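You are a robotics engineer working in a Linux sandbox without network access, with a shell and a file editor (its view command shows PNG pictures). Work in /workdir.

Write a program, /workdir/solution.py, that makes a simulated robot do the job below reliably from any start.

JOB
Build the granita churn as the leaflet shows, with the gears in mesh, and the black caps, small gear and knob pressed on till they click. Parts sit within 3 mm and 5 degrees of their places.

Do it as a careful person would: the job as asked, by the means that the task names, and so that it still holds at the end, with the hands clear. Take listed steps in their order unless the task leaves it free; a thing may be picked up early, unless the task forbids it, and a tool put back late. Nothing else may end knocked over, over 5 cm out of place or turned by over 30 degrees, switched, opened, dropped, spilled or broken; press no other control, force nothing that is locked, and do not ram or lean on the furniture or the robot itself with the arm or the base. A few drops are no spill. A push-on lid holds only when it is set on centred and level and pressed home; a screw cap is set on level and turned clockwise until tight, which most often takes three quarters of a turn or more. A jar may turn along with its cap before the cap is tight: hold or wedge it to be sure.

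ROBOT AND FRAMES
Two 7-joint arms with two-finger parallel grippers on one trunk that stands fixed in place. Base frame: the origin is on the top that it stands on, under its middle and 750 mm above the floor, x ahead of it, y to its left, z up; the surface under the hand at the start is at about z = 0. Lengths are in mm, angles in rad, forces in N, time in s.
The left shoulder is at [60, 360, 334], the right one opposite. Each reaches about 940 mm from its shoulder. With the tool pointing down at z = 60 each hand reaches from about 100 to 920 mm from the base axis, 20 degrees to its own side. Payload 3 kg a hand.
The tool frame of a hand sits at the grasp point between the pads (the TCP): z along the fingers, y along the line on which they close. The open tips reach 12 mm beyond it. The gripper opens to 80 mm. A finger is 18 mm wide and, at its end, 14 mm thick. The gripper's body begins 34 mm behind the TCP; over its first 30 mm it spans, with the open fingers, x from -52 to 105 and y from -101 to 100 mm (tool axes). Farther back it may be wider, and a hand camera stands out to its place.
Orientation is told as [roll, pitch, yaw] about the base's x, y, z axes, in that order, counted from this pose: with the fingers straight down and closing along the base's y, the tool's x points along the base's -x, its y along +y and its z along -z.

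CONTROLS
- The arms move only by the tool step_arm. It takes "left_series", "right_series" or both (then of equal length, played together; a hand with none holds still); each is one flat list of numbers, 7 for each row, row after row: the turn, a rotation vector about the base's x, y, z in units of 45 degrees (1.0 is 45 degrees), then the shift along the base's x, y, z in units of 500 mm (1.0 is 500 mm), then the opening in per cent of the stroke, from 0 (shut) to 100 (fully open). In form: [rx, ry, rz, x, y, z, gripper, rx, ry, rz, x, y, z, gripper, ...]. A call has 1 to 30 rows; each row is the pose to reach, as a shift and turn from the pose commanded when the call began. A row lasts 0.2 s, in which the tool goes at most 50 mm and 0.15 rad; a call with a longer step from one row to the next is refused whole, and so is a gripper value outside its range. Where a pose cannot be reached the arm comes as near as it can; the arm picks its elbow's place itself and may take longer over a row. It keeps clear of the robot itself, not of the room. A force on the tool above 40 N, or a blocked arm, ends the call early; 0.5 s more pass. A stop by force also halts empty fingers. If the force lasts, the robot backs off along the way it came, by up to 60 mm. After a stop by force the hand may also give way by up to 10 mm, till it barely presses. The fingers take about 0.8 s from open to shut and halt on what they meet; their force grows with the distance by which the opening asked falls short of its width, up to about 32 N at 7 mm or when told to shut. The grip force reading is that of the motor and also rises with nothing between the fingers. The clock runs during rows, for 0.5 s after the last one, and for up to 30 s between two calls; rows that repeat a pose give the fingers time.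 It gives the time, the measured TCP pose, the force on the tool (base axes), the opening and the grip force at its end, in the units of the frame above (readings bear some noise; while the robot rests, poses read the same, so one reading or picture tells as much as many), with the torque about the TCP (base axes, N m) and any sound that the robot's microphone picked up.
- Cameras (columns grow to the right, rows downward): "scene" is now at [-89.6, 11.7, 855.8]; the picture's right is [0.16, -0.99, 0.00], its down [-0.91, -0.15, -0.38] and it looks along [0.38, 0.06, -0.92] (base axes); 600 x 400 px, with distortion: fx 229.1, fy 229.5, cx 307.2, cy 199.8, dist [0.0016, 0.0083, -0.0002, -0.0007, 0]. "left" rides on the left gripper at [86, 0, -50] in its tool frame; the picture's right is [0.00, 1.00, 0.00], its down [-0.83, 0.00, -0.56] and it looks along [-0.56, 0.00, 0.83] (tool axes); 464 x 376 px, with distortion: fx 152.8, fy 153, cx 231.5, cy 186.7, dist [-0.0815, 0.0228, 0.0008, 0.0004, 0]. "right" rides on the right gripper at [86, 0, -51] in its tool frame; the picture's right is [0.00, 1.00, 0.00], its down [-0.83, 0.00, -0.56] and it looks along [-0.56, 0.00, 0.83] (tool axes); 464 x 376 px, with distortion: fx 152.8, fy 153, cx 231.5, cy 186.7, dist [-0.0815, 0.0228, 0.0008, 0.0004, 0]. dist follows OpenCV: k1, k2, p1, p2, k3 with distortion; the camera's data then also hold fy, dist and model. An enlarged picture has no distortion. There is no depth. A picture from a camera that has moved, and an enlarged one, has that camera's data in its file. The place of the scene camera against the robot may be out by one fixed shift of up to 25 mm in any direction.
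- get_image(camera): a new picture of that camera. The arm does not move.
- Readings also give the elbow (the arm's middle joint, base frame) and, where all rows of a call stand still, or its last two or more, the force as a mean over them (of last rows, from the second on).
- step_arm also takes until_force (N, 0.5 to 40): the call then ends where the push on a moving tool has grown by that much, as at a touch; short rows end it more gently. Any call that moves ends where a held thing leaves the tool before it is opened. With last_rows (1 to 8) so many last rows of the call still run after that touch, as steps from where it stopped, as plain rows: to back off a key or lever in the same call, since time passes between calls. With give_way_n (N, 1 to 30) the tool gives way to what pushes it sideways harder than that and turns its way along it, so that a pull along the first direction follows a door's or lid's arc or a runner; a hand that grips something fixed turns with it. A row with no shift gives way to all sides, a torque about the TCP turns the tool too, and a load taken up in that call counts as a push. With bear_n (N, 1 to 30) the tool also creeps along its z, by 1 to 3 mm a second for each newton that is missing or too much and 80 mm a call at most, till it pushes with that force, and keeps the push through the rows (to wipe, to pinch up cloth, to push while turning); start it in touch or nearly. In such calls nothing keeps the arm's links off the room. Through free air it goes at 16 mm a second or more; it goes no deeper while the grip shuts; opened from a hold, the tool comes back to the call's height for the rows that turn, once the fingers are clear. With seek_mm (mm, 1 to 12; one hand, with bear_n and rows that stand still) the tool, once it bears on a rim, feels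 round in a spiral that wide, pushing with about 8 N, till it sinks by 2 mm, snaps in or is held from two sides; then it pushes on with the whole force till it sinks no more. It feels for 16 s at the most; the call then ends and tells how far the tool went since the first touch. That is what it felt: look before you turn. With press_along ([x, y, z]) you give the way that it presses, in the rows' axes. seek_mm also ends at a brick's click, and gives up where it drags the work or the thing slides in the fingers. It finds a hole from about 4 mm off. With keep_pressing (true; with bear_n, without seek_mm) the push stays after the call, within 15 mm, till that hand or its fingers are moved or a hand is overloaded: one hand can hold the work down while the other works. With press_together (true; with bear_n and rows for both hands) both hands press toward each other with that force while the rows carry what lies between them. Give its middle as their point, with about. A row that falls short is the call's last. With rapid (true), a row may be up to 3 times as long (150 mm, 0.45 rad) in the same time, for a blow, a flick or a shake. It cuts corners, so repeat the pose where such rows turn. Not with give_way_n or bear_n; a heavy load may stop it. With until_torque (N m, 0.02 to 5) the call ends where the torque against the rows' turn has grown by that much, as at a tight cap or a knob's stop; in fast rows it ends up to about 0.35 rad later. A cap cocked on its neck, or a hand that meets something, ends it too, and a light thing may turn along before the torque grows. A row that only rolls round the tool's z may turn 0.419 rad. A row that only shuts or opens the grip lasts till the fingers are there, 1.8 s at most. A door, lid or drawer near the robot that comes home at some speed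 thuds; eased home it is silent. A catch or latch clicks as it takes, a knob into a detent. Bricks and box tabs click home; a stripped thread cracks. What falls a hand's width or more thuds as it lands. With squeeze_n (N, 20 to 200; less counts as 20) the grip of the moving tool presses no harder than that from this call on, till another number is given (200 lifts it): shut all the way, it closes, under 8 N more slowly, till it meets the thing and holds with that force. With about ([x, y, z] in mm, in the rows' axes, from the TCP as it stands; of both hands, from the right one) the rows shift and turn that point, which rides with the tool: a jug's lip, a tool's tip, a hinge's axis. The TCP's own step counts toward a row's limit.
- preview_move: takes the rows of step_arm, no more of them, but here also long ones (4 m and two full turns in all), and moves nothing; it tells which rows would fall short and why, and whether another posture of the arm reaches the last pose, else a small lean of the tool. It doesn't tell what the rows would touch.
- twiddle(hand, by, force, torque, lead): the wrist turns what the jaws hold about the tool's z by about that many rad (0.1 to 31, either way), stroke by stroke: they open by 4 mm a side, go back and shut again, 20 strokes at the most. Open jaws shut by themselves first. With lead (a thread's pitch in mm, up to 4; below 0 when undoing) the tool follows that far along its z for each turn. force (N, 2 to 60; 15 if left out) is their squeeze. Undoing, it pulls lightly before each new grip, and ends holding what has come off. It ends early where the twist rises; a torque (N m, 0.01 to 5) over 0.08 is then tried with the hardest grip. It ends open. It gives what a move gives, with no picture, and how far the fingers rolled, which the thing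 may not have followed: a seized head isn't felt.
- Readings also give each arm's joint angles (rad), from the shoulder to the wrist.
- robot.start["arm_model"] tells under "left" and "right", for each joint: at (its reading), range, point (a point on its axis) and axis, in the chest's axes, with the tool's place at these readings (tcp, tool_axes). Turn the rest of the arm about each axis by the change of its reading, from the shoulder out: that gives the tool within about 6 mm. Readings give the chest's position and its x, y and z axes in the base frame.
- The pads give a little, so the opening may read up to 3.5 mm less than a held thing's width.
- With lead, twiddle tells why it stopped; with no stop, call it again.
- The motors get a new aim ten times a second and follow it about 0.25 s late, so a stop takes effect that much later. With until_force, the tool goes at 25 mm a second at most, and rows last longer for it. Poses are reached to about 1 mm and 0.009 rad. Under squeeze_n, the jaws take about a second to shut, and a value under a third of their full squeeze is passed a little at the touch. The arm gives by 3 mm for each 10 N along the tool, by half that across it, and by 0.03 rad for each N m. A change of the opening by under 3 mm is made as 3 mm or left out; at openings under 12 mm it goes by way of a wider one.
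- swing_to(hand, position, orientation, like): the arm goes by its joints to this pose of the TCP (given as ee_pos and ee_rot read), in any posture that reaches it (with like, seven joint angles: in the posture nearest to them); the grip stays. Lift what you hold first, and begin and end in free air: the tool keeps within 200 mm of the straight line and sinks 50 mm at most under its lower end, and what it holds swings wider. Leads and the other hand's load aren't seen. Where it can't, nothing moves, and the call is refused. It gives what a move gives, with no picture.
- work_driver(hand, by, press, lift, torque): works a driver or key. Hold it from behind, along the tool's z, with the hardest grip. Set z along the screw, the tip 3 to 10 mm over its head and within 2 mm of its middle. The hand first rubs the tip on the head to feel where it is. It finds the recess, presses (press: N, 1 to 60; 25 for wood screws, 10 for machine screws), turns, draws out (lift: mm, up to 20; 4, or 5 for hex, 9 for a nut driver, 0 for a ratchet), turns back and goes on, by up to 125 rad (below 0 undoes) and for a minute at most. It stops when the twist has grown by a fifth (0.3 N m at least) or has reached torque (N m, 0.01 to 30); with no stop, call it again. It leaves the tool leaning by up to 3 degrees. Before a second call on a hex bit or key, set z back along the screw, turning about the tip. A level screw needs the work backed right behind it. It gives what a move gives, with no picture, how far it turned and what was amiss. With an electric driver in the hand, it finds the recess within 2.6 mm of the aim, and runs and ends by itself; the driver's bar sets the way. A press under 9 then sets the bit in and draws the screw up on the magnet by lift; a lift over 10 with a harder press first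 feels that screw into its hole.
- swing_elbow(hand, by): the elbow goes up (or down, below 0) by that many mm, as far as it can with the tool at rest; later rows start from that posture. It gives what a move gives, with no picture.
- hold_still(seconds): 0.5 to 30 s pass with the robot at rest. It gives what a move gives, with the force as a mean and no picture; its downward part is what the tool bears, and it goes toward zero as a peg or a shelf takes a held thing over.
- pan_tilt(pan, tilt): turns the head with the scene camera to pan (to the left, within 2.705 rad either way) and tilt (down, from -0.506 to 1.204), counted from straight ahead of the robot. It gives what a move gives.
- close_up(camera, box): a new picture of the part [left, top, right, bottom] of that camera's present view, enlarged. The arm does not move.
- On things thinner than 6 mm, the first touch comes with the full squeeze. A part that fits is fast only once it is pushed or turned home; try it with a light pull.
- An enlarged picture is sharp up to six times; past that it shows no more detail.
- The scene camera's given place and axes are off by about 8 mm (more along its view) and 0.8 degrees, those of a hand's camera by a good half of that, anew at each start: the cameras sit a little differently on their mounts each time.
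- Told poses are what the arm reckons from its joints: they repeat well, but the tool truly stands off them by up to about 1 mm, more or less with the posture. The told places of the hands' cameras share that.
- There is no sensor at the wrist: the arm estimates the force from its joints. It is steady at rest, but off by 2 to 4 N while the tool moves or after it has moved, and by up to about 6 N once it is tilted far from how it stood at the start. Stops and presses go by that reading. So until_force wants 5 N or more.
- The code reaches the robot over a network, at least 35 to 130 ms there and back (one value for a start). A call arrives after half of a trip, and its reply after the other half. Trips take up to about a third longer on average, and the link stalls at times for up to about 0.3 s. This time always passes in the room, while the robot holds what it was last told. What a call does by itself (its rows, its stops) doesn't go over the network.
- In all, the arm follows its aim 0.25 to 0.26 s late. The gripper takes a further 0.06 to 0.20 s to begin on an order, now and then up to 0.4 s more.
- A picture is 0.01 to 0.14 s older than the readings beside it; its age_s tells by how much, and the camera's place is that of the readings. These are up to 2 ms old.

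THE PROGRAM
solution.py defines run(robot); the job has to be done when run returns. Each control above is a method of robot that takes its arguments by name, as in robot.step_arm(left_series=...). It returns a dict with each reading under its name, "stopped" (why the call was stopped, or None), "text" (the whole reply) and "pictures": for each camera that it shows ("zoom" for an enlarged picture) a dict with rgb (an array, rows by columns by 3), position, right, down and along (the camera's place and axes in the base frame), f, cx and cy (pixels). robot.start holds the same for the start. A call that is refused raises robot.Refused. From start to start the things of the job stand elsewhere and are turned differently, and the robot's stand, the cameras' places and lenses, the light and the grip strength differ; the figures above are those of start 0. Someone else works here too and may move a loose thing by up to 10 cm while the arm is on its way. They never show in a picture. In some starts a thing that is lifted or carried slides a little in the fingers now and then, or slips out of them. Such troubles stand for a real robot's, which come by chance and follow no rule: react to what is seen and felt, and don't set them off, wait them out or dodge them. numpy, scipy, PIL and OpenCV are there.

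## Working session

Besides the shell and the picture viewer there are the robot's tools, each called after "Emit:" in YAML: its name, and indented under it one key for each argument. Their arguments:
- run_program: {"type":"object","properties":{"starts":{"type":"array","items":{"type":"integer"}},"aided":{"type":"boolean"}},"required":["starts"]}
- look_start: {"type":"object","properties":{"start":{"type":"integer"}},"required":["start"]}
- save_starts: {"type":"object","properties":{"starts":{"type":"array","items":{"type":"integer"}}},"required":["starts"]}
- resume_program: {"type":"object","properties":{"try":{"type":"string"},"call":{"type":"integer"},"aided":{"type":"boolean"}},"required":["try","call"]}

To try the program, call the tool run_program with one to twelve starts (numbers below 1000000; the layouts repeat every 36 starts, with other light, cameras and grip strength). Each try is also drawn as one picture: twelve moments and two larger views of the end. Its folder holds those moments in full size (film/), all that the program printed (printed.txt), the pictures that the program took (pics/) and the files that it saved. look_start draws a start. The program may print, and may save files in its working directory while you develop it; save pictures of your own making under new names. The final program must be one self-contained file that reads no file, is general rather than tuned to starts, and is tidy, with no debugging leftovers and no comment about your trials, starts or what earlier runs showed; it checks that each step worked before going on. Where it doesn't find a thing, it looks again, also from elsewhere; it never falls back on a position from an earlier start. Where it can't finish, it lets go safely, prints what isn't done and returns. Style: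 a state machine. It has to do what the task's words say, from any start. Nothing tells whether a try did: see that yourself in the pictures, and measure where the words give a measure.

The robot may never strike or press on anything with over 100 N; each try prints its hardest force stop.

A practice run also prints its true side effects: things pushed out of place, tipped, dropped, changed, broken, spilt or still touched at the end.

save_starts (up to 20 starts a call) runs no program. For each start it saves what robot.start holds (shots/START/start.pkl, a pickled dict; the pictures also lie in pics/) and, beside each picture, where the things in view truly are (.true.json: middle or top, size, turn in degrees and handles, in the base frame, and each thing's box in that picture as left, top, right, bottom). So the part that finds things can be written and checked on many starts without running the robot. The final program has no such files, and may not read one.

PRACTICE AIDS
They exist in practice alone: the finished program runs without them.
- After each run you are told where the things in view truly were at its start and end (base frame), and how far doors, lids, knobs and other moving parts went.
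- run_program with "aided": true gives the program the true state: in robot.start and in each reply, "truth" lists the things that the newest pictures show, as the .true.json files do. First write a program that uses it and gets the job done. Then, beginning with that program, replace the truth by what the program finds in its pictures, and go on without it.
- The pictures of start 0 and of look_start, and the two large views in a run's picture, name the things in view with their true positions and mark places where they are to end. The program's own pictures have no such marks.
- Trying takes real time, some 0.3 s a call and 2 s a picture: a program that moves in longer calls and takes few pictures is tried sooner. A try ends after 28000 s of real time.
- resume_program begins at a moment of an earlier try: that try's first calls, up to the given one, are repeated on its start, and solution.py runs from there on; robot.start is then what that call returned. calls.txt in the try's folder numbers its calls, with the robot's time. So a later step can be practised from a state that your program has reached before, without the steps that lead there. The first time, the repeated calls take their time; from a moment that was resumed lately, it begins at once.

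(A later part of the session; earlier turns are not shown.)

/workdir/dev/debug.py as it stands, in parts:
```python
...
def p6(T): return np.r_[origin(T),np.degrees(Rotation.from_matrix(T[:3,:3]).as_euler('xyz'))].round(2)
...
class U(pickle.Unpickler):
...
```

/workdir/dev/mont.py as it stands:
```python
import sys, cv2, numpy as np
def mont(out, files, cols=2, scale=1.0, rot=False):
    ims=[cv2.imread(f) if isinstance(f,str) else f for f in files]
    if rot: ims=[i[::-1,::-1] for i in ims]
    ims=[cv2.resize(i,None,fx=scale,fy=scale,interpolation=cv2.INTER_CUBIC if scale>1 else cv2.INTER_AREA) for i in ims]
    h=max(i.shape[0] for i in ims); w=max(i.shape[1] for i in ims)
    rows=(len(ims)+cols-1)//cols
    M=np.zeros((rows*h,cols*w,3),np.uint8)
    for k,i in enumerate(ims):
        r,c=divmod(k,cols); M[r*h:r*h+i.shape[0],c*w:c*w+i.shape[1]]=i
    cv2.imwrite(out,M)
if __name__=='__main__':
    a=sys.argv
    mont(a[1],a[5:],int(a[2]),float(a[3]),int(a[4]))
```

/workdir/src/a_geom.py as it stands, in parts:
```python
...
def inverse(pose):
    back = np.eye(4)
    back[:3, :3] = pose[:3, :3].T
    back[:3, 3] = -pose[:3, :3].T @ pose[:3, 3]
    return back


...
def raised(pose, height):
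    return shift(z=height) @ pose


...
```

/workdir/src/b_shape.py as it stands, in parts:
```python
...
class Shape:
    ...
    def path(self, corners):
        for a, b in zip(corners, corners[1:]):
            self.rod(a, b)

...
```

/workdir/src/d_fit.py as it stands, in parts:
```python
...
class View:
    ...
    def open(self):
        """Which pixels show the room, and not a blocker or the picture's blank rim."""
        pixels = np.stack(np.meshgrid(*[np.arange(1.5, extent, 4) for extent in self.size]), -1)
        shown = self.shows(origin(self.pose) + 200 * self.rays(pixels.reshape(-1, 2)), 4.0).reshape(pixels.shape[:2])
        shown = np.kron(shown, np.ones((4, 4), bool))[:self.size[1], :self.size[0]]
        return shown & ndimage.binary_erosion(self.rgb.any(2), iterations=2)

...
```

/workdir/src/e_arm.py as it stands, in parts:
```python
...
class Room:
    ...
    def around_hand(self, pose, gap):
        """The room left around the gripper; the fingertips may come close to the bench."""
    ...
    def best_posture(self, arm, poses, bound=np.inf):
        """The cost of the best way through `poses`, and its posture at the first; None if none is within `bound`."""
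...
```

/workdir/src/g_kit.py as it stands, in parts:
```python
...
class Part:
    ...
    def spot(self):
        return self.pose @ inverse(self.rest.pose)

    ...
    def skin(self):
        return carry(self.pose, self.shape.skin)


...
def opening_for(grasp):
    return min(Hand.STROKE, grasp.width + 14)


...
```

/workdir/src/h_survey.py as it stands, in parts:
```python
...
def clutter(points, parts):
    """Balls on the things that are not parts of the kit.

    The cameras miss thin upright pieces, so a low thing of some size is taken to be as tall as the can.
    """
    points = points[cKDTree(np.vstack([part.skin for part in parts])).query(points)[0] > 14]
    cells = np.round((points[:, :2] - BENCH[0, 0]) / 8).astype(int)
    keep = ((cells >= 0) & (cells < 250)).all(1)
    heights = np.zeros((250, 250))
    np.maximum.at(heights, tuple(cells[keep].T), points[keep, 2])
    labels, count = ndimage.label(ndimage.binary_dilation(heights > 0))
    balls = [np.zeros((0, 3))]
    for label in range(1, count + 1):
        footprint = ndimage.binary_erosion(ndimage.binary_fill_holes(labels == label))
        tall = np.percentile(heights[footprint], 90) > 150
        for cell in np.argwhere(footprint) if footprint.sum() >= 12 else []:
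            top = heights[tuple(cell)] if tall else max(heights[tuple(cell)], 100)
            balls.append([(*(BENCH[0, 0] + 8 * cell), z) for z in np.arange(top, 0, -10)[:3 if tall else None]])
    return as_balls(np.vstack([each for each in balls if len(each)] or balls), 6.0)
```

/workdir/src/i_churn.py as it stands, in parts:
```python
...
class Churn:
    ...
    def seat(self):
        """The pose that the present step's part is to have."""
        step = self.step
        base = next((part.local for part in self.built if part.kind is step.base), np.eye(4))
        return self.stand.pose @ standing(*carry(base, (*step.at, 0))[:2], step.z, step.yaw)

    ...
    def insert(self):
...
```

```bash
cd /workdir && cat src/i_churn.py dev/debug.py dev/lib.py; ls runs/009_start0 runs/009_start0/ck
```

```text
# ---------------------------------------------------------------- the state machine

STATIONS = {'right': [(240, -880), (420, -770), (240, -660), (420, -550), (240, -440), (420, -330), (240, -220),
                      (420, -110), (190, -50)],
            'left': [(190, 130), (420, 110), (270, 250), (420, 330), (240, 440)]}
SURVEY_HEIGHT, BELOW_FINGERS = 400.0, (100, 0, 364, 214)
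PARKED = {'right': tool_at(260, -580, 450), 'left': tool_at(230, 490, 460)}
FOUND = 0.45

Plan = collections.namedtuple('Plan', 'cost hand grasp part_pose fetch bring target')


class Churn:
    """Each state is a method that does its share of the job and returns the next state."""

    def __init__(self, robot):
        self.robot = robot
        self.hands = [Hand(robot, name) for name in ('right', 'left')]
        self.trunk = trunk_shape([hand.arm.shoulder for hand in self.hands])
        self.parks = {}
        self.stand, self.parts, self.built = None, [], []
        self.part = self.plan = None
        self.setbacks = 0
        unexplored = BENCH[::8, ::8].reshape(-1, 2)
        self.clutter = as_balls(np.c_[unexplored, np.where(unexplored[:, 0] > 400, 250, 150)], 12.0)
        self.walls = np.array([740.0, 700.0])

    def run(self):
        state = self.rise
        while state:
            try:
                state = state()
            except (Trouble, self.robot.Refused) as trouble:
                print(f'{state.__name__}: {trouble}')
                self.setbacks += 1
                state = None if state == self.give_up else self.recover if self.setbacks < 12 else self.give_up

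    # ------------------------------------------------------------ helpers: moving about

    @property
    def step(self):
        return STEPS[len(self.built)]

    def other(self, hand):
        return self.hands[hand is self.hands[0]]

    def room(self, hand, without=None, parked=True):
        """What a hand must keep clear of, with the other arm parked or where it is."""
        other = self.other(hand)
        parts = [part for part in self.parts if part is not without and part.holder not in self.hands]
        things = np.vstack([self.clutter] + [as_balls(part.skin, 0.0) for part in parts])
        links = other.arm.balls(self.parks[other.name] if parked else other.joints)
        return Room(things, self.walls, self.trunk, np.vstack([MAST_BALLS, other.arm.column, links]))

    def go(self, hand, posture):
        """Takes a hand to a posture, once the other arm is out of the way."""
        self.park(self.other(hand))
        hand.travel(posture, self.room(hand))

    def park(self, hand):
        if norm(origin(hand.pose) - origin(PARKED[hand.name])) > 20:
            hand.travel(self.parks[hand.name], self.room(hand, parked=False))

    def visit(self, hand, poses, count):
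        """Takes the hand to as many of the poses as it can reach, up to `count`; yields at each."""
        room = self.room(hand)
        for pose in poses:
            found = room.around_hand(pose, hand.gap) > 15 and room.best_posture(hand.arm, [pose], 3.0)
            if found and count > 0:
                try:
                    self.go(hand, found[1])
                except NoWay:
                    continue
                count -= 1
                yield pose

    # ------------------------------------------------------------ helpers: looking

    def screened(self, views, part):
        """The views, with the hand and all the other parts as what may hide `part`."""
        for view in views:
            view.blockers[1:] = [(other.shape, other.pose) for other in self.parts if other is not part
                                 and norm(origin(other.pose) - origin(part.pose)) < 250]
        return views

    def look(self, hand, part, margin):
        return self.screened([hand.look_at(part.skin[::20], margin)], part)[0]

    def sight_loose(self, hand, part, span):
        """Takes a close look at a part on the bench and updates its pose; tells whether it is there."""
        spot, mark = settle(part.rest, part.spot, [self.look(hand, part, span + 6)], span)
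        if mark > FOUND:
            part.lay(part.rest, spot)
        return mark > FOUND

    def sight_stand(self, views):
        """Updates the stand's pose, and so those of the parts in it."""
        stand, views = self.stand, self.screened(views, self.stand)
        for span in (3, 10, 30):
            freedom = (span, span, 0, 0, 0, span / 120)
            pose = stand.pose if span == 3 else search(stand.shape, stand.pose, views, freedom)
            pose, support = fit(stand.shape, pose, views, freedom)
            if support > 0.62:
                stand.local = pose
                return
        raise Trouble('the stand is not where it was')

    def fit_load(self, view, part, freedom, wide=False):
        """The pose of a held part in the tool's frame, as the view shows it, and its support."""
        shape, tool = part.shape.moved(part.local), view.tool
        if wide:
            tool = search(shape, tool, [view], freedom)
        tool, support = fit(shape, tool, [view], freedom, (10, 6, 4, 3, 2, 2))
        return inverse(view.tool) @ tool @ part.local, support

    def sight_load(self, hand, part):
        """Follows a held part that may have slid in the fingers."""
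        if hand.gap < self.plan.grasp.width - 5:
            raise Trouble(f'the {part.kind.name} has left the fingers')
        view = self.look(hand, part, 8)
        seen, support = self.fit_load(view, part, (1.5, 0.5, 1.5, 0.02, 0.04, 0.01))
        if support < 0.8 * self.clarity:
            seen, support = max((seen, support), self.fit_load(view, part, (8, 0, 8, 0, 0.15, 0), True),
                                key=lambda each: each[1])
        if support < 0.6 * self.clarity:
            raise Trouble(f'the {part.kind.name} does not show in the fingers')
        part.local = seen @ self.bias

    # ------------------------------------------------------------ helpers: planning

    def seat(self):
        """The pose that the present step's part is to have."""
        step = self.step
        base = next((part.local for part in self.built if part.kind is step.base), np.eye(4))
        return self.stand.pose @ standing(*carry(base, (*step.at, 0))[:2], step.z, step.yaw)

    def seat_turns(self):
        """The (cost, turn) pairs with which the present step's part may sit on its seat."""
        if self.step.kind is not LARGE_GEAR:
            return [(0.0, yaw) for yaw in spins(self.step.kind.period)]
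        small, seat = self.built[-1].pose, self.seat()
        across = np.arctan2(*(origin(seat) - origin(small))[1::-1])
        meshing = across - CRANK_TO_TOOTH - (yaw_of(small) + PI / 12 - across) / 2
        first = wrap(meshing - yaw_of(seat), PI / 12)
        return [(0.0 if yaw == 0 else 1.5, first + yaw) for yaw in spins(PI / 12)]

    def best_plan(self, part, targets, rise, hands):
        """The cheapest way to take a part from the bench to one of the `targets` (cost, pose)."""
        rooms = {hand: self.room(hand, without=part) for hand in hands}
        room, best, bound = rooms[hands[0]], None, 9.0
        for grasp in part.rest.grasps:
            if grasp.cost + 0.4 >= bound:
                break
            gap, hold = opening_for(grasp), inverse(part.rest.pose) @ grasp.pose
            poses = [part.spot @ turn(Z * yaw) @ part.rest.pose for yaw in spins(part.rest.period)]
            load = carry(inverse(hold), part.shape.skin[::8])
            picks = [(tightness(room.around_hand(pose @ hold, gap)), pose @ hold) for pose in poses]
            places = [(cost + tightness(room.around_hand(pose @ hold, grasp.width + 8)), pose @ hold)
                      for cost, pose in targets]
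            for hand in hands:
                cost = grasp.cost + (0.3 if self.plan and hand is not self.plan.hand else 0)
                fetch = best_way(rooms[hand], hand.arm, picks, gap, 130, load, bound - cost)
                bring = fetch and best_way(rooms[hand], hand.arm, places, gap, rise, load, bound - cost - fetch.cost)
                if bring:
                    bound = cost + fetch.cost + bring.cost
                    best = Plan(bound, hand, grasp, poses[fetch.end], fetch, bring, targets[bring.end][1])
        return best

    def plan_to_seat(self, part):
        targets = [(cost, self.seat() @ turn(Z * yaw)) for cost, yaw in self.seat_turns()]
        return self.best_plan(part, targets, max(70, 205 - self.step.z), [hand for hand in self.hands if hand.aimed])

    # ------------------------------------------------------------ states: getting to know the bench

    def rise(self):
        for hand in self.hands:
            hand.move(raised(hand.pose, max(0, SURVEY_HEIGHT - hand.pose[2, 3])))
            free = Room(self.clutter, self.walls, self.trunk, MAST_BALLS)
            self.parks[hand.name] = free.best_posture(hand.arm, [PARKED[hand.name]])[1]
        return self.survey

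    def survey(self):
        self.close_views, self.wide_views = [], []
        for hand in self.hands:
            stations = [tool_at(x, y, SURVEY_HEIGHT) for x, y in STATIONS[hand.name]]
            views = []
            for _ in self.visit(hand, stations, len(stations)):
                views.append(hand.look(BELOW_FINGERS))
                self.wide_views.append(hand.look_wide())
            hand.wood = np.median([view.wood for view in views if view.colours], 0)
            self.close_views += views
        self.walls = bench_limits(self.wide_views) - 5
        return self.find_stand

    def find_stand(self):
        found = candidates(STAND, self.close_views, 0)
        if not found or found[0][0] < FOUND:
            raise Trouble('the stand is not to be seen')
        self.stand = Part(STAND, *found[0][1:])
        self.parts = [self.stand]
        return self.calibrate

    def calibrate(self):
        """Finds how each camera truly sits on its hand, from views all round the stand."""
        stand, seen = self.stand, []
        x, y, _ = origin(stand.pose)
        for hand in reversed(self.hands):
            ahead = np.arctan2(y - hand.arm.shoulder[1], x - hand.arm.shoulder[0])
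            poses = [standing(x, y, z, ahead + hand.arm.side * heading) @ tool_at(forward, 0, 0, 0, lean)
                     for heading, z, forward, lean in ((-1.6, 290, 10, 0), (-0.6, 330, 130, 0.3), (0.3, 300, -110, -0.4),
                                                       (1.3, 290, 10, 0), (2.6, 290, 10, 0), (0, 340, -250, -0.6),
                                                       (0, 400, 0, 0), (0.4, 420, -330, -0.6))]
            views = [self.look(hand, stand, 15) for _ in self.visit(hand, poses, 5)]
            for offset in np.vstack([0 * X, 4 * np.eye(3), -4 * np.eye(3)]) if len(views) > 1 else []:
                for view in views:
                    view.pose = view.told @ shift(*offset)
                pose, support = fit(stand.shape, stand.pose, views, (8, 8, 1, 0, 0, 0.05), (20, 14, 10, 7, 5, 3, 2, 2),
                                    (8, 8, 8, 0.02, 0.02, 0.02))
                if support > 0.75:
                    hand.correction, hand.aimed = inverse(views[0].told) @ views[0].pose, True
                    stand.local, seen = pose, seen + views
                    break
        if not seen:
            raise Trouble('the cameras could not be calibrated on the stand')
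        for view in self.close_views + self.wide_views:
            view.pose = view.told @ view.hand.correction
        vote = badge_side(stand.pose, seen + self.close_views)
        if abs(vote) < 0.1:
            raise Trouble('the badge on the stand is not to be seen')
        stand.local = stand.pose @ turn(Z * PI * (vote < 0))
        return self.map_bench

    def map_bench(self):
        for kind in (PACK, CAN, PADDLE, LID, BRIDGE, LARGE_GEAR, CAP, SMALL_GEAR, KNOB):
            self.detect(kind, self.close_views)
        self.clutter = clutter(obstacle_points(self.wide_views), self.parts)
        return self.choose

    def detect(self, kind, views):
        """Adds the parts of a kind that are still missing, as far as the views show them."""
        missing = sum(step.kind is kind for step in STEPS) - sum(part.kind is kind for part in self.parts)
        for mark, rest, spot in candidates(kind, views, missing):
            part = Part(kind, rest, spot)
            if missing and mark > FOUND and not any(overlap(other, part) for other in self.parts):
                self.parts.append(part)
                missing -= 1

    # ------------------------------------------------------------ states: fetching a part

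    def choose(self):
        if len(self.built) == len(STEPS):
            return self.finish
        loose = [part for part in self.parts if part.kind is self.step.kind and part.holder is None]
        for part in sorted(loose, key=lambda part: part is not self.part):
            plan = self.plan_to_seat(part)
            if plan:
                self.part, self.plan, part.local = part, plan, plan.part_pose
                self.spin = wrap(yaw_of(plan.target) - yaw_of(self.seat()))
                return self.approach
        raise Trouble(f'there is no way to take the {self.step.kind.name}')

    def approach(self):
        part, plan, hand = self.part, self.plan, self.plan.hand
        self.go(hand, plan.fetch.posture)
        hand.grip(Hand.STROKE)
        if not self.sight_loose(hand, part, 8):
            raise Trouble(f'the {part.kind.name} is not where it was')
        shifted = norm(part.skin - carry(plan.part_pose, part.shape.skin)).max()
        return self.choose if shifted > 4 else self.grasp

    def grasp(self):
        part, plan, hand = self.part, self.plan, self.plan.hand
        hand.grip(opening_for(plan.grasp))
        if not hand.can_follow(plan.fetch.poses[1:]):
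            raise Trouble(f'the {hand.name} arm cannot reach down to the {part.kind.name}')
        hand.move(raised(part.spot @ plan.grasp.pose, NEAR))
        if not self.sight_loose(hand, part, 2):
            raise Trouble(f'the {part.kind.name} is not where it was')
        pose = part.spot @ plan.grasp.pose
        hand.move(raised(pose, 4), pace=6, until_force=8)
        hand.align(pose)
        hand.grip(0)
        if not -4 < hand.gap - plan.grasp.width < 2:
            raise Trouble(f'the fingers did not close on the {part.kind.name} as they should')
        view = self.look(hand, part, 8)
        x, _, z = carry(inverse(view.tool), origin(pose))
        part.holder = hand
        part.local = shift(x, 0, z) @ turn(Y * (rotvec_between(view.tool, pose) @ pose[:3, 1])) @ inverse(pose) @ part.local
        seen, self.clarity = self.fit_load(view, part, (1.5, 0.5, 1.5, 0.02, 0.04, 0.01))
        self.bias = inverse(seen) @ part.local
        hand.load = as_balls(thinned(carry(part.local, part.shape.skin), 20), 12.0)
        return self.carry

    def carry(self):
        part, plan, hand = self.part, self.plan, self.plan.hand
        for pose in plan.fetch.poses[1::-1]:
            hand.move(pose, pace=20)
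        self.sight_load(hand, part)
        self.go(hand, plan.bring.posture)
        return self.insert

    # ------------------------------------------------------------ states: building it in

    def over_seat(self, height):
        """The tool's pose with the held part that high over its seat."""
        return raised(self.seat() @ turn(Z * self.spin), height) @ inverse(self.part.local)

    def insert(self):
        part, step, hand = self.part, self.step, self.plan.hand
        for height in (step.lead + 14, step.lead + 2.5):
            self.sight_load(hand, part)
            self.sight_stand([self.look(hand, self.stand, 10)])
            hand.align(self.over_seat(height), part.rest.radius + 40)
        clicks = hand.clicks
        if hand.slide(-Z * 12, pace=1.5, until_force=7):
            hand.slide(-Z * max(0, self.height() - 5), pace=4, until_force=7)
        if self.height() > (10 if step.clicks else 7):
            raise Trouble(f'the {part.kind.name} did not go in')
        hand.slide(-Z * (self.height() + 3 + 0.4 * step.push), pace=1.2, until_force=step.push)
        self.clicked = hand.clicks > clicks
        return self.release

    def height(self):
        return self.part.pose[2, 3] - self.seat()[2, 3]

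    def release(self):
        part, plan, hand = self.part, self.plan, self.plan.hand
        part.attach(self.stand, self.seat() @ turn(Z * self.spin))
        hand.grip(plan.grasp.width + 8)
        hand.load = np.zeros((0, 4))
        hand.move(raised(hand.pose, max(60, 240 - hand.pose[2, 3])), pace=15)
        return self.check

    def check(self):
        part, hand = self.part, self.plan.hand
        hand.grip(Hand.STROKE)
        x, y, _ = origin(part.pose)
        heading = yaw_of(hand.pose @ POINTING_DOWN)
        poses = [tool_at(x, y, 260, heading + turned) for turned in (0, 1.2, -1.2, 2.4, -2.4)]
        views, closer = [], []
        for _ in self.visit(hand, poses, 2):
            views.append(self.look(hand, self.stand, 10))
            closer.append(self.look(hand, part, 12))
        self.sight_stand(views)
        freedom = (2, 2, 4, 0, 0, 0.05 * bool(part.kind.period))
        pose, support = fit(part.shape, part.pose, self.screened(closer, part), freedom)
        self.report = (origin(inverse(part.pose) @ pose), support)
        part.attach(self.stand, pose)
        self.built.append(part)
        self.setbacks = 0
        return self.choose

    # ------------------------------------------------------------ states: trouble and the end

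    def recover(self):
        return self.give_up

    def give_up(self):
        print('Not done:', ', '.join(step.kind.name for step in STEPS[len(self.built):]))

    def finish(self):
        for hand in self.hands:
            self.park(hand)
        print('The churn is built.')


def run(robot):
    Churn(robot).run()
"""Development wrapper: logs, overlays and checkpoints around the state machine."""
import sys,os,time,glob,pickle,traceback,copy
sys.path.insert(0,'/workdir/dev')
import lib
from lib import *
np.set_printoptions(precision=2,suppress=True,linewidth=200)
STATES='rise survey find_stand calibrate map_bench choose approach grasp carry insert release check press recover give_up finish set_down seek_part seek_stand review redo'.split()
LOG=[];G={'n':0,'clock':0,'state':'','truth':[]}
def log(*a):
    with open('log.txt','a') as f: print(f"{G['clock']:6.1f}",*a,file=f)
def p6(T): return np.r_[origin(T),np.degrees(Rotation.from_matrix(T[:3,:3]).as_euler('xyz'))].round(2)
class Proxy:
    def __init__(s,r): s._r=r;s.start=r.start;s.Refused=r.Refused
    def __getattr__(s,name):
        f=getattr(s._r,name)
        def call(**k):
            try: r=f(**k)
            except s.Refused as e: log('   REFUSED',name,str(e)[:200]);raise
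            G['n']+=1
            if 'clock' in r: G['clock']=r['clock']
            if r.get('truth'): G['truth']=r['truth']
            if name in('step_arm','swing_to','hold_still'):
                h=k.get('hand') or ('left' if 'left_series' in k else 'right')
                ser=k.get(h+'_series');opt={a:b for a,b in k.items() if a not in(h+'_series','hand','position','orientation','like')}
                extra={a:b for a,b in r.items() if not a.startswith(('left_','right_','chest','head','truth','text','pictures','clock','stopped'))}
                log('  ',name[:5],h[0],(len(ser)//7,(np.array(ser[-4:-1])*500).round(1).tolist(),round(ser[-1]*.8)) if ser else '',opt or '','->',r[h+'_ee_pos'],'F',r[h+'_force'],'gap',r[h+'_finger_gap'],str(r['stopped'] or '')[:150],extra or '')
            elif name=='preview_move' and 'every row' not in r['text']: log('   preview',r['text'][:300])
            return r
        return call
def save(view,items,text):
    os.makedirs('dbg',exist_ok=True)
    cv2.imwrite(f"dbg/{G['clock']:06.1f}_{len(os.listdir('dbg')):03d}_{G['state']}.jpg",overlay(view,items,text=text),[cv2.IMWRITE_JPEG_QUALITY,92])
_fit=lib.fit
def fit_(shape,pose,views,freedom,*a,**k):
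    p,s=_fit(shape,pose,views,freedom,*a,**k)
    if sys._getframe(1).f_code.co_name!='settle':
        d=inverse(pose)@p;log('     fit',sys._getframe(1).f_code.co_name,p6(d),round(s,2))
        for v in views[:2]: save(v,[(shape,p)],f"{G['clock']:.0f} {G['state']} {s:.2f}")
    return p,s
lib.fit=fit_
_settle=lib.settle
def settle_(rest,spot,views,span=8.0):
    p,m=_settle(rest,spot,views,span)
    if sys._getframe(1).f_code.co_name=='sight_loose':
        log('     settle',p6(inverse(spot)@p)[[0,1,5]],'at',p6(p)[[0,1,5]],round(m,2));save(views[0],[(rest.shape,p)],f"{G['clock']:.0f} {G['state']} {m:.2f}")
    return p,m
lib.settle=settle_
_cand=lib.candidates
def cand_(kind,views,count):
    f=_cand(kind,views,count);log('     cand',kind.name,[(round(m,2),kind.rests.index(r),p6(s)[[0,1,5]].round().astype(int).tolist()) for m,r,s in f[:count+2]]);return f
lib.candidates=cand_
KINDS={k.name:k for k in vars(lib).values() if isinstance(k,Kind)}
class P(pickle.Pickler):
    def persistent_id(s,o):
        if isinstance(o,Proxy): return 'robot'
        if isinstance(o,View): return 'none'
        if isinstance(o,Kind): return ('kind',o.name)
        if isinstance(o,(Rest,Shape)):
            for k in KINDS.values():
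                if o is k.shape: return ('shape',k.name)
                for i,r in enumerate(k.rests):
                    if o is r: return ('rest',k.name,i)
            if isinstance(o,Shape): return 'trunk'
class U(pickle.Unpickler):
    def persistent_load(s,i):
        if i=='robot': return s.robot
        if i=='none': return None
        if i=='trunk': return trunk_shape([(60,-360,334),(60,360,334)])
        k=KINDS[i[1]];return k if i[0]=='kind' else k.shape if i[0]=='shape' else k.rests[i[2]]
def wrapstate(name):
    f=getattr(Churn,name)
    def g(self):
        G['state']=name;t=time.process_time()
        log('STATE',name,len(self.built),self.part.kind.name if self.part else '','calls',G['n'])
        if name in('choose','insert','check','carry','recover') and self.parts[1:]:
            os.makedirs('ck',exist_ok=True)
            with open(f"ck/{G['n']:04d}_{name}.pkl",'wb') as o: P(o).dump((G['n'],G['clock'],name,self))
        try: r=f(self)
        except (Trouble,self.robot.Refused) as e: log('TROUBLE',e);raise
        if name=='choose' and self.plan:
            pl=self.plan;log('     plan',self.part.kind.name,pl.hand.name,'cost',round(pl.cost,2),'grasp',round(pl.grasp.width),pl.grasp.cost,'fetch',round(pl.fetch.cost,2),p6(pl.fetch.poses[2]@POINTING_DOWN),'bring',round(pl.bring.cost,2),p6(pl.bring.poses[2]@POINTING_DOWN),'cpu',round(time.process_time()-t,1))
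        if name=='calibrate': log('     stand',p6(self.stand.pose),[p6(h.correction) for h in self.hands],'walls',self.walls)
        if name=='check': log('     local',self.part.kind.name,p6(self.part.local))
        if name=='map_bench':
            from data import cloud_pic
            cv2.imwrite('cloud.png',cloud_pic(np.vstack([self.clutter[:,:3]]+[p.skin for p in self.parts])))
        return r
    g.__name__=name;setattr(Churn,name,g)
for n in STATES:
    if hasattr(Churn,n): wrapstate(n)
def run(robot):
    robot=Proxy(robot);t=time.time()
    try:
        if robot.start.get('clock',1)==0 and 'arm_model' in robot.start: Churn(robot).run()
        else:
            u=U(open(open('/workdir/dev/resume.txt').read().strip(),'rb'));u.robot=robot
            G['n'],G['clock'],name,c=u.load();print('resumed',G['clock'],robot.start.get('clock'))
            first=getattr(c,name);c.rise=first;c.run()
    except Exception: traceback.print_exc(file=sys.stdout,limit=-4)
    print('real',round(time.time()-t),'cpu',round(time.process_time()))
import glob,sys,pickle
sys.path.insert(0,'/workdir/dev')
for _f in sorted(glob.glob('/workdir/src/*.py')):
    exec(compile(open(_f).read(),_f,'exec'))
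from mont import mont
def tool_of(state,h):
    T=np.eye(4);T[:3,:3]=Rotation.from_euler('xyz',state[h+'_ee_rot']).as_matrix();T=T@POINTING_DOWN;T[:3,3]=state[h+'_ee_pos'];return T
def overlay(view,items,scale=1,flip=True,spacing=4,text=''):
    im=(255*(view.rgb[:,:,::-1]/255.)**0.75).astype(np.uint8)
    im=cv2.resize(im,None,fx=scale,fy=scale,interpolation=cv2.INTER_CUBIC)
    for shape,pose in items:
        pts,n,ex=visible_edges(shape,pose,view,spacing)
        for u,e in zip((view.project(carry(pose,pts))+0.5)*scale-0.5,ex):
            cv2.circle(im,(int(round(u[0]*16)),int(round(u[1]*16))),10,(255,0,255) if e.any() else (0,255,0),-1,cv2.LINE_AA,4)
    if flip: im=im[::-1,::-1].copy()
    if text: cv2.putText(im,text,(3,14),0,0.5,(0,255,0),1)
    return im
def ba(build,dims,free_dims,poses,obs,mounts,pose_free=(0,1,5),reaches=(12,8,5,3,2,2,1.5),verbose=True,mount_sig=(5,5,5,.01,.01,.01),view_sig=None):
    """obs: (view, told camera pose, mount key or None, pose index). dims measured with poses and mounts."""
    dims=dict(dims);poses=[p.copy() for p in poses];mounts=dict(mounts)
    fm=[k for k in mounts if mount_sig is not None]
    tot={k:np.zeros(6) for k in mounts}
    vo=[np.zeros(6) for o in obs]
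    for reach in reaches:
        n=len(free_dims)+len(poses)*len(pose_free)+6*len(fm);n0=n
        if view_sig is not None: n+=6*len(obs)
        J=[];r=[];w=[];vi=[]
        shape=build(dims); alt=[build({**dims,k:dims[k]+1e-3}) for k in free_dims]
        for io,(v,told,mk,pi) in enumerate(obs):
            v.pose=nudged(told@mounts[mk],vo[io]);pose=poses[pi]
            eye=carry(inverse(pose),origin(v.pose));sp=5*v.pixel_size(origin(pose))*1.00137
            P,D=shape.edges(eye,sp);keep=v.shows(carry(pose,P));keep[keep]=~shape.hides(P[keep],eye)
            if not keep.any(): continue
            P=P[keep];px=v.project(carry(pose,P));N,EX=edge_normals(shape,pose,v,P,D[keep])
            off,s=nearest_edges(v,px,N,EX,reach);j=np.zeros((len(P),n));c=0
            for a in alt:
                P2=a.edges(eye,sp)[0]
                if len(P2)==len(keep): j[:,c]=((v.project(carry(pose,P2[keep]))-px)*N).sum(1)/1e-3
                c+=1
            for k,ax in enumerate(pose_free):
                j[:,c+pi*len(pose_free)+k]=((v.project(carry(nudged(pose,np.eye(6)[ax]*1e-4),P))-px)*N).sum(1)/1e-4
            c+=len(poses)*len(pose_free);p0=v.pose
            for ax in range(6):
                v.pose=nudged(p0,np.eye(6)[ax]*1e-4);d=((v.project(carry(pose,P))-px)*N).sum(1)/1e-4
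                if mk in fm: j[:,c+6*fm.index(mk)+ax]=d
                if view_sig is not None: j[:,n0+6*io+ax]=d
            v.pose=p0;J.append(j);r.append(off);w.append(s);vi.append(np.full(len(s),io))
        J=np.vstack(J);r=np.concatenate(r);w=np.concatenate(w);vi=np.concatenate(vi)
        pr=np.full(n,1e-2);x0=np.zeros(n);c=len(free_dims)+len(poses)*len(pose_free)
        pr[:len(free_dims)]=0.5
        for i,k in enumerate(fm): pr[c+6*i:c+6*i+6]=1/np.array(mount_sig)**2;x0[c+6*i:c+6*i+6]=tot[k]
        if view_sig is not None: pr[n0:]=np.tile(10/np.array(view_sig)**2,len(obs));x0[n0:]=np.concatenate(vo)
        x=np.zeros(n)
        for wd in reach*np.array([.6,.4,.3,.25,.25]):
            t=w/(1+((r-J@x)/wd)**2)**2;H=J.T*t@J+np.diag(pr);x=np.linalg.solve(H,J.T*t@r-pr*x0)
        for i,k in enumerate(free_dims): dims[k]+=x[i]
        for i in range(len(poses)):
            s=np.zeros(6);s[list(pose_free)]=x[len(free_dims)+i*len(pose_free):][:len(pose_free)];poses[i]=nudged(poses[i],s)
        for i,k in enumerate(fm): mounts[k]=nudged(mounts[k],x[c+6*i:c+6*i+6]);tot[k]+=x[c+6*i:c+6*i+6]
        if view_sig is not None:
            for i in range(len(obs)): vo[i]=vo[i]+x[n0+6*i:n0+6*i+6]
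        e=r-J@x
    for io,(v,told,mk,pi) in enumerate(obs): v.pose=nudged(told@mounts[mk],vo[io])
    if verbose:
        sd=np.sqrt(np.diag(np.linalg.inv(H)))
        print('dims',{k:(round(float(dims[k]),2),round(float(sd[i]),2)) for i,k in enumerate(free_dims)})
        print('support',[round(float(np.mean((w>.25)[vi==i]&(abs(e[vi==i])<1.2))),2) for i in np.unique(vi)],'mad',round(np.median(abs(e[w>.25])),3))
        for p in poses: print('pose',origin(p).round(2),np.degrees(Rotation.from_matrix(p[:3,:3]).as_euler('xyz')).round(2))
        for k in fm: print('mount',k,tot[k][:3].round(2),np.degrees(tot[k][3:]).round(3))
        if view_sig is not None: print('view rms',np.sqrt(np.mean(np.square(vo),0))[:3].round(2),np.degrees(np.sqrt(np.mean(np.square(vo),0))[3:]).round(3))
    return dims,poses,mounts
runs/009_start0:
calls.txt
ck
cloud.png
dbg
film
film.png
log.txt
pics
printed.txt
solution.py

runs/009_start0/ck:
0078_choose.pkl
0078_recover.pkl
```

```bash
cd /workdir && cat > dev/off.py <<'E'
import sys,os
sys.path.insert(0,'/workdir/dev')
os.makedirs('/tmp/off',exist_ok=True)
from debug import *
import debug
def load(path):
    u=U(open(path,'rb'));u.robot=None
    n,clock,name,c=u.load();os.chdir('/tmp/off');return c
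E
cat > /tmp/t.py <<'E'
import sys;sys.path.insert(0,'/workdir/dev')
from off import *
c=load('/workdir/runs/009_start0/ck/0078_choose.pkl')
print([(p.kind.name,p6(p.pose)) for p in c.parts]); print(c.clutter.shape,c.walls,[h.aimed for h in c.hands])
part=c.parts[1]
for hand in c.hands:
    room=c.room(hand,without=part)
    for g in part.rest.grasps[:4]:
        pose=part.spot@g.pose
        hold=inverse(part.rest.pose)@g.pose
        print(hand.name,g.width,room.around_hand(pose,opening_for(g)),room.around_hand(c.seat()@hold,g.width+8),room.best_posture(hand.arm,[raised(pose,130),raised(pose,35),pose]),room.best_posture(hand.arm,[raised(c.seat()@hold,199),raised(c.seat()@hold,35),c.seat()@hold]))
E
python /tmp/t.py
```

```text
[('stand', array([392.1 ,  16.  ,  -0.31,   0.  ,   0.  , -90.96])), ('chiller pack', array([402.16, 327.29,   0.  ,   0.  ,   0.  , 159.35])), ('chiller pack', array([259.46, 120.77,   0.  ,   0.  ,   0.  ,  91.12])), ('chiller pack', array([152.59, 186.73,   0.  ,   0.  ,   0.  , 116.77])), ('chiller pack', array([244.87,  15.92,   0.  ,   0.  ,   0.  ,  82.98])), ('can', array([432.22, 210.57,   0.  ,   0.  ,   0.  ,   0.  ])), ('paddle', array([ 454.43, -192.95,    0.  ,    0.  ,    0.  ,   74.81])), ('lid', array([203.87, 336.32,   0.  ,   0.  ,   0.  ,   0.  ])), ('bridge', array([ 146.19,   19.62,    0.  ,    0.  ,    0.  , -113.75])), ('large gear', array([ 231.47, -217.94,    0.  ,    0.  ,    0.  ,  180.  ])), ('cap', array([  54.35, -239.76,    0.  ,    0.  ,    0.  ,    0.  ])), ('cap', array([ 220.81, -106.26,    0.  ,    0.  ,    0.  ,    0.  ])), ('small gear', array([ 350.12, -255.32,    0.  ,    0.  ,    0.  ,    0.  ])), ('knob', array([ 290.55, -322.05,    8.5 ,   -0.  ,   88.  ,  159.9 ]))]
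(23683, 4) [728. 783.] [True, True]
right 20 21.700000000000003 -0.07922655433493553 (np.float64(0.04896933574534035), array([ 1.04,  0.84,  0.11,  1.07, -0.09,  1.23, -1.63])) (np.float64(0.843830694188085), array([-1.03,  0.46,  2.04,  2.37, -0.47,  1.04, -3.4 ]))
right 66 22.42864972345835 -3.9706519211007674 (np.float64(0.048728772697678634), array([ 1.04,  0.84,  0.11,  1.07, -0.09,  1.23, -3.21])) (np.float64(0.8373087036095493), array([-1.12,  0.39,  2.11,  2.37, -0.4 ,  1.02,  1.26]))
right 20 17.085409845578845 -1.2788995212261423 (np.float64(0.0633406348792992), array([ 1.08,  0.83,  0.13,  1.1 , -0.31,  1.22, -1.51])) (np.float64(1.1223907333984084), array([-1.14,  0.56,  2.08,  2.49, -0.52,  0.84, -3.4 ]))
right 20 18.54954924900119 -1.1207108225575286 (np.float64(0.04784311040819388), array([ 1.02,  0.87,  0.07,  1.02,  0.15,  1.28, -1.76])) (np.float64(0.8379619295606134), array([-0.84,  0.36,  1.9 ,  2.23, -0.45,  1.26, -3.4 ]))
left 20 21.700000000000003 -0.07922655433493553 (np.float64(0.7248263367249218), array([ 0.12, -0.46, -0.02,  2.85, -0.01,  0.75, -3.4 ])) (np.float64(1.0081420957489526), array([-1.21,  0.51,  2.16,  2.45, -0.49,  1.05, -0.31]))
left 66 22.42864972345835 -3.9706519211007674 (np.float64(0.7311411928642584), array([ 0.12, -0.46, -0.03,  2.85, -0.02,  0.75, -1.82])) (np.float64(1.008104103754008), array([-1.21,  0.51,  2.16,  2.45, -0.49,  1.05,  1.26]))
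left 20 17.085409845578845 -1.2788995212261423 (np.float64(1.9188958872677682), array([ 0.48, -0.61, -0.52,  2.97, -0.42,  0.57, -3.14])) (np.float64(1.0061493794366636), array([-1.23,  0.32,  2.22,  2.33, -0.38,  1.21, -0.38]))
left 20 18.54954924900119 -1.1207108225575286 (np.float64(0.6132477357806289), array([-0.03, -0.35,  0.15,  2.71,  0.  ,  0.98, -3.4 ])) (np.float64(1.2409665106405265), array([-1.2 ,  0.71,  2.09,  2.55, -0.63,  0.91, -0.25]))
```

View /workdir/runs/009_start0/cloud.png

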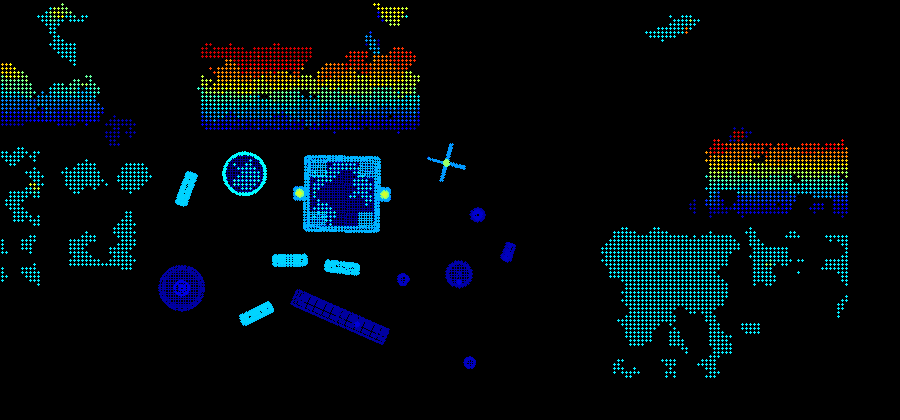

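View /workdir/start0/pics/000_scene.png

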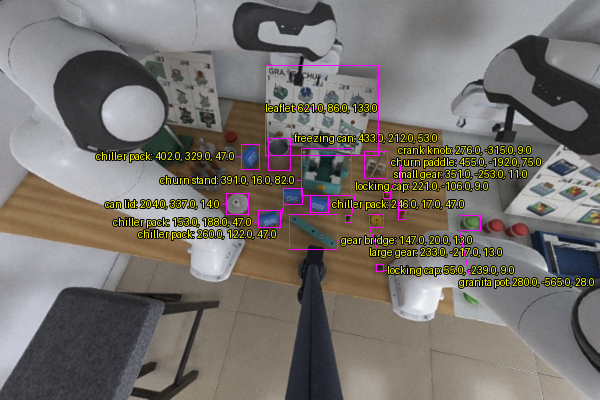

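```bash
cd /workdir && python - <<'E'
import re
p='src/h_survey.py';s=open(p).read()
s=s.replace("""    points = points[cKDTree(np.vstack([part.skin for part in parts])).query(points)[0] > 14]
""","""    for part in parts:
        sides = ConvexHull(part.skin[:, :2]).equations
        points = points[(points[:, :2] @ sides[:, :2].T + sides[:, 2]).max(1) > 14]
""")
open(p,'w').write(s)
E
cat runs/009_start0/calls.txt | tail -5; cat runs/009_start0/printed.txt
```

```text
74 79.0 s close_up
75 81.3 s swing_to
76 81.4 s close_up
77 83.9 s swing_to
78 84.0 s close_up
choose: there is no way to take the chiller pack
Not done: chiller pack, chiller pack, chiller pack, chiller pack, can, paddle, lid, bridge, cap, cap, small gear, large gear, knob
real 68 cpu 30
```

Emit:
run_program:
  starts: [0]

```text
start 0: the program ran to its end; ended at 157 s after 130 calls; force stops 0; side effects: none; picture: runs/010_start0/film.png
truly, at the start (base frame, mm): churn stand middle [391.0, 16.0, 82.0], turned -91.0 degrees; chiller pack middle [246.0, 17.0, 47.0], turned -96.0 degrees; chiller pack middle [402.0, 329.0, 47.0], turned 159.0 degrees; chiller pack middle [260.0, 122.0, 47.0], turned -88.0 degrees; chiller pack middle [153.0, 188.0, 47.0], turned 117.0 degrees; freezing can middle [433.0, 212.0, 53.0], turned 134.0 degrees; churn paddle middle [455.0, -192.0, 75.0], turned -15.0 degrees; can lid middle [204.0, 337.0, 14.0], turned 14.0 degrees; gear bridge middle [147.0, 20.0, 13.0], turned -114.0 degrees; large gear middle [233.0, -217.0, 13.0], turned -87.0 degrees; locking cap middle [221.0, -106.0, 9.0], turned -68.0 degrees; locking cap middle [55.0, -239.0, 9.0], turned -131.0 degrees; small gear middle [351.0, -253.0, 11.0], turned 113.0 degrees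; crank knob middle [276.0, -315.0, 9.0], turned -19.0 degrees; leaflet middle [621.0, 86.0, 133.0], turned -89.0 degrees; granita pot middle [280.0, -565.0, 28.0], turned -90.0 degrees
truly, at the end (base frame, mm): churn stand middle [391.0, 16.0, 82.0], turned -91.0 degrees; chiller pack middle [246.0, 17.0, 47.0], turned -96.0 degrees; chiller pack middle [335.0, 17.0, 59.0], turned 89.0 degrees; chiller pack middle [260.0, 122.0, 47.0], turned -88.0 degrees; chiller pack middle [153.0, 188.0, 47.0], turned 117.0 degrees; freezing can middle [433.0, 212.0, 53.0], turned 134.0 degrees; churn paddle middle [455.0, -192.0, 75.0], turned -15.0 degrees; can lid middle [204.0, 337.0, 14.0], turned 14.0 degrees; gear bridge middle [147.0, 20.0, 13.0], turned -114.0 degrees; large gear middle [233.0, -217.0, 13.0], turned -87.0 degrees; locking cap middle [221.0, -106.0, 9.0], turned -68.0 degrees; locking cap middle [55.0, -239.0, 9.0], turned -131.0 degrees; small gear middle [351.0, -253.0, 11.0], turned 113.0 degrees; crank knob middle [276.0, -315.0, 9.0], turned -19.0 degrees; oak stave middle [260.0, 464.0, 47.0], turned -90.0 degrees; oak stave middle [300.0, 464.0, 47.0], turned -90.0 degrees
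grasp: the right arm cannot reach down to the chiller pack
Not done: chiller pack, chiller pack, chiller pack, can, paddle, lid, bridge, cap, cap, small gear, large gear, knob
real 95 cpu 29
```

```bash
cd /workdir && sed -n '/STATE choose/,$p' runs/010_start0/log.txt | cut -c1-330; ls runs/010_start0/dbg
```

```text
  81.2 STATE choose 0  calls 78
  81.2      plan chiller pack right cost 2.75 grasp 20 0.0 fetch 0.16 [403.06 327.47  93.2    0.     0.   159.11] bring 2.59 [335.9   17.1   99.2    0.     0.    89.02] cpu 0.5
  81.2 STATE approach 0 chiller pack calls 78
 102.2    swing r   -> [414.4, 192.2, 284.9] F [1.5, -1.2, 0.8] gap 79.9  
 103.9    swing r   -> [403.0, 327.5, 223.3] F [-0.4, -2.1, 1.5] gap 79.9  
 104.7    step_ r (1, [0.0, 0.0, 0.0], 80)  -> [402.9, 327.4, 223.3] F [0.0, -2.3, 1.4] gap 79.9  {"right joints allow a turn about the tool's z of": [4.014, -2.094]}
 104.7      settle [ 0.91 -0.81 -0.53] at [402.5  328.56 158.58] 0.93
 104.7 STATE grasp 0 chiller pack calls 82
 106.4    step_ r (1, [0.0, 0.0, 0.0], 34)  -> [403.0, 327.3, 223.3] F [0.0, -2.3, 1.3] gap 34.3  {"right joints allow a turn about the tool's z of": [4.014, -2.094]}
 107.8    step_ r (4, [-0.5, 1.3, -95.1], 34)  -> [402.4, 329.0, 128.4] F [-0.1, -1.5, -0.1] gap 34.3  {"right joints allow a turn about the tool's z of": [4.014, -2.269]}
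 107.8      settle [ 0.26 -0.26 -0.15] at [402.35 328.9  158.44] 0.9
 109.8    step_ r (6, [-0.0, -0.1, -31.2], 34) {'until_force': 8} -> [402.2, 328.6, 97.0] F [-0.3, 0.6, -0.1] gap 34.3  {"right joints allow a turn about the tool's z of": [4.014, -2.269]}
 110.5    step_ r (1, [0.2, 0.3, -3.8], 34)  -> [402.5, 328.7, 93.4] F [0.4, -1.2, 1.6] gap 34.3  {"right joints allow a turn about the tool's z of": [4.014, -2.269]}
 111.3    step_ r (1, [-0.1, 0.2, -0.2], 34)  -> [402.7, 328.9, 92.9] F [1.9, -0.4, 0.5] gap 34.3  {"right joints allow a turn about the tool's z of": [4.014, -2.269]}
 112.1    step_ r (1, [-0.3, -0.0, 0.3], 34)  -> [402.6, 328.8, 92.7] F [1.9, -0.7, 0.0] gap 34.3  {"right joints allow a turn about the tool's z of": [4.014, -2.269]}
 113.1    step_ r (1, [-0.2, 0.1, 0.5], 34)  -> [401.8, 329.6, 93.6] F [1.7, 0.5, 0.2] gap 34.3  {"right joints allow a turn about the tool's z of": [4.014, -2.269]}
 114.3    step_ r (1, [0.0, 0.0, 0.0], 0)  -> [401.6, 329.5, 93.4] F [1.2, -0.8, -1.1] gap 19.7  {"right joints allow a turn about the tool's z of": [4.014, -2.269]}
 114.3      fit fit_load [-0.77 -0.39  0.78 -0.27 -0.24 -0.1 ] 0.94
 114.3 STATE carry 0 chiller pack calls 93
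 115.4    step_ r (2, [1.5, -2.0, 34.8], 0)  -> [403.9, 326.9, 128.1] F [-0.1, -0.2, -2.1] gap 19.7  {"right joints allow a turn about the tool's z of": [4.014, -2.269]}
 116.9    step_ r (5, [-0.8, 0.6, 95.1], 0)  -> [403.0, 327.5, 223.1] F [0.6, 1.2, -2.0] gap 19.7  {"right joints allow a turn about the tool's z of": [3.84, -2.094]}
 116.9      fit fit_load [-0.63 -0.47  0.42 -0.49  0.1  -0.  ] 1.0
 118.8    swing r   -> [434.2, 216.0, 314.4] F [0.6, 0.9, -1.8] gap 19.7  
 120.5    swing r   -> [397.9, 111.1, 377.4] F [1.0, -1.2, -0.8] gap 19.7  
 122.1    swing r   -> [375.0, 66.2, 330.3] F [0.8, -0.2, -1.3] gap 19.7  
 123.7    swing r   -> [336.1, 16.9, 298.7] F [1.0, -0.4, -2.0] gap 19.7  
 123.7 STATE insert 0 chiller pack calls 100
 123.7      fit fit_load [-0.26 -0.41  0.45 -0.31 -0.24 -0.14] 0.99
 123.7      fit sight_stand [-0.01  0.84  0.    0.    0.   -0.03] 0.94
 125.5    step_ r (4, [0.5, 0.9, -107.0], 0)  -> [336.6, 17.6, 191.3] F [0.8, -0.1, -1.0] gap 19.7  {"right joints allow a turn about the tool's z of": [2.618, -3.84]}
 126.3    step_ r (1, [0.0, 0.2, 0.4], 0)  -> [336.5, 17.8, 191.3] F [-0.1, 0.0, -0.9] gap 19.7  {"right joints allow a turn about the tool's z of": [2.618, -3.84]}
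 127.0    step_ r (1, [0.1, 0.0, 0.4], 0)  -> [336.4, 17.4, 192.0] F [-0.2, 0.0, -0.6] gap 19.7  {"right joints allow a turn about the tool's z of": [2.618, -3.84]}
 128.1    step_ r (1, [0.2, 0.4, -0.3], 0)  -> [337.0, 18.5, 191.5] F [0.7, -1.7, -1.5] gap 19.7  {"right joints allow a turn about the tool's z of": [2.618, -3.84]}
 128.1      fit fit_load [-0.64 -0.35  1.19 -0.19 -0.41 -0.09] 0.98
 128.1      fit sight_stand [ 0.06 -0.84  0.    0.    0.    0.04] 0.95
 129.1    step_ r (1, [-1.2, -0.6, -10.9], 0)  -> [335.5, 17.2, 180.9] F [1.6, -0.7, -0.8] gap 19.7  {"right joints allow a turn about the tool's z of": [3.316, -2.967]}
 129.8    step_ r (1, [0.3, 0.7, -0.3], 0)  -> [335.3, 18.5, 180.5] F [0.9, -0.5, -2.4] gap 19.7  {"right joints allow a turn about the tool's z of": [3.316, -2.967]}
 130.6    step_ r (1, [0.5, -0.6, 0.1], 0)  -> [336.0, 18.4, 181.0] F [0.7, 0.1, -3.1] gap 19.7  {"right joints allow a turn about the tool's z of": [3.316, -2.967]}
 131.4    step_ r (1, [-0.2, -0.5, -0.4], 0)  -> [336.0, 17.4, 180.4] F [0.3, -1.2, -0.5] gap 19.7  {"right joints allow a turn about the tool's z of": [3.316, -2.967]}
 133.5    step_ r (8, [-0.0, -0.0, -12.0], 0) {'until_force': 7} -> [335.7, 17.6, 167.8] F [2.6, 0.1, -1.0] gap 19.7  {"right joints allow a turn about the tool's z of": [3.316, -2.967]}
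 137.6    step_ r (16, [-0.0, -0.0, -63.7], 0) {'until_force': 7} -> [335.7, 17.7, 105.9] F [1.6, -0.2, 2.1] gap 19.7 stopped in row 16 (right hand): the force on the tool changed by as much as was asked; the commanded pose now lies on the row's line, as far along as  {"right joints allow a turn about the tool's z of": [3.491, -
 138.9    step_ r (11, [-0.0, -0.0, -12.6], 0) {'until_force': 7} -> [335.8, 18.0, 105.8] F [1.0, -1.2, 2.0] gap 19.7 stopped in row 4 (right hand): the force on the tool changed by as much as was asked; the commanded pose now lies on the row's line, as far along as t {"right joints allow a turn about the tool's z of": [3.491, -
 138.9 STATE release 0 chiller pack calls 115
 140.3    step_ r (1, [0.0, 0.0, 0.0], 28)  -> [335.8, 17.9, 105.7] F [1.1, -1.1, 1.5] gap 27.5  {"right joints allow a turn about the tool's z of": [3.491, -2.793]}
 142.7    step_ r (9, [0.0, 0.0, 134.3], 28)  -> [336.1, 17.3, 240.1] F [-0.2, -1.2, -0.1] gap 27.5  {"right joints allow a turn about the tool's z of": [3.316, -2.967]}
 142.7 STATE check 0 chiller pack calls 117
 144.1    step_ r (1, [0.0, 0.0, 0.0], 80)  -> [336.0, 17.4, 240.0] F [-0.1, -1.3, 0.0] gap 79.9  {"right joints allow a turn about the tool's z of": [3.316, -2.967]}
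 145.8    swing r   -> [335.0, 21.1, 271.0] F [-0.1, 0.6, 0.5] gap 79.9  
 147.4    swing r   -> [335.4, 16.8, 259.8] F [-0.9, 0.9, 1.5] gap 79.9  
 149.9    swing r   -> [336.2, 16.9, 259.6] F [0.6, 0.3, 0.1] gap 79.9  
 149.9      fit sight_stand [ 0.08 -0.04  0.    0.    0.   -0.01] 0.93
 149.9      fit check [ 0.26  0.29  3.05  0.    0.   -0.29] 0.78
 149.9      local chiller pack [ -0.26 -56.49   9.05   0.     0.   179.71]
 149.9 STATE choose 1 chiller pack calls 125
 149.9      plan chiller pack right cost 5.42 grasp 66 1.2 fetch 1.77 [154.29 187.81  95.78  -0.    22.92  26.45] bring 2.44 [391.11 -38.53 101.78   0.    22.92  89.02] cpu 0.8
 149.9 STATE approach 1 chiller pack calls 125
 155.1    swing r   -> [187.8, 125.9, 225.4] F [2.1, -0.5, 0.1] gap 79.9  
 155.9    step_ r (1, [0.0, 0.0, 0.0], 80)  -> [187.9, 125.9, 225.4] F [2.1, -0.4, 0.1] gap 79.9  {"right joints allow a turn about the tool's z of": [1.396, -4.363]}
 155.9      settle [0.67 1.16 0.07] at [154.14 186.99 -63.47] 0.86
 155.9 STATE grasp 1 chiller pack calls 128
 156.8    step_ r (1, [0.0, 0.0, 0.0], 80)  -> [187.9, 125.9, 225.4] F [2.1, -0.4, 0.1] gap 79.9  {"right joints allow a turn about the tool's z of": [1.396, -4.363]}
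 156.8    preview right hand would fall short: row 2 (row 2: the arm would meet the robot's body; short by 23.0 mm and 0.0 rad; no clear posture reaches the last pose from here; it does with the tool turned by [0.07, 0.244, -0.07] rad about the base axes)
 156.8 TROUBLE the right arm cannot reach down to the chiller pack
 156.8 STATE recover 1 chiller pack calls 130
 156.8 STATE give_up 1 chiller pack calls 130
0060.6_000_calibrate.jpg
0060.6_001_calibrate.jpg
0081.2_002_calibrate.jpg
0081.2_003_calibrate.jpg
0104.7_004_approach.jpg
0107.8_005_grasp.jpg
0114.3_006_grasp.jpg
0116.9_007_carry.jpg
0123.7_008_insert.jpg
0123.7_009_insert.jpg
0128.1_010_insert.jpg
0128.1_011_insert.jpg
0149.9_012_check.jpg
0149.9_013_check.jpg
0149.9_014_check.jpg
0149.9_015_check.jpg
0155.9_016_approach.jpg
```

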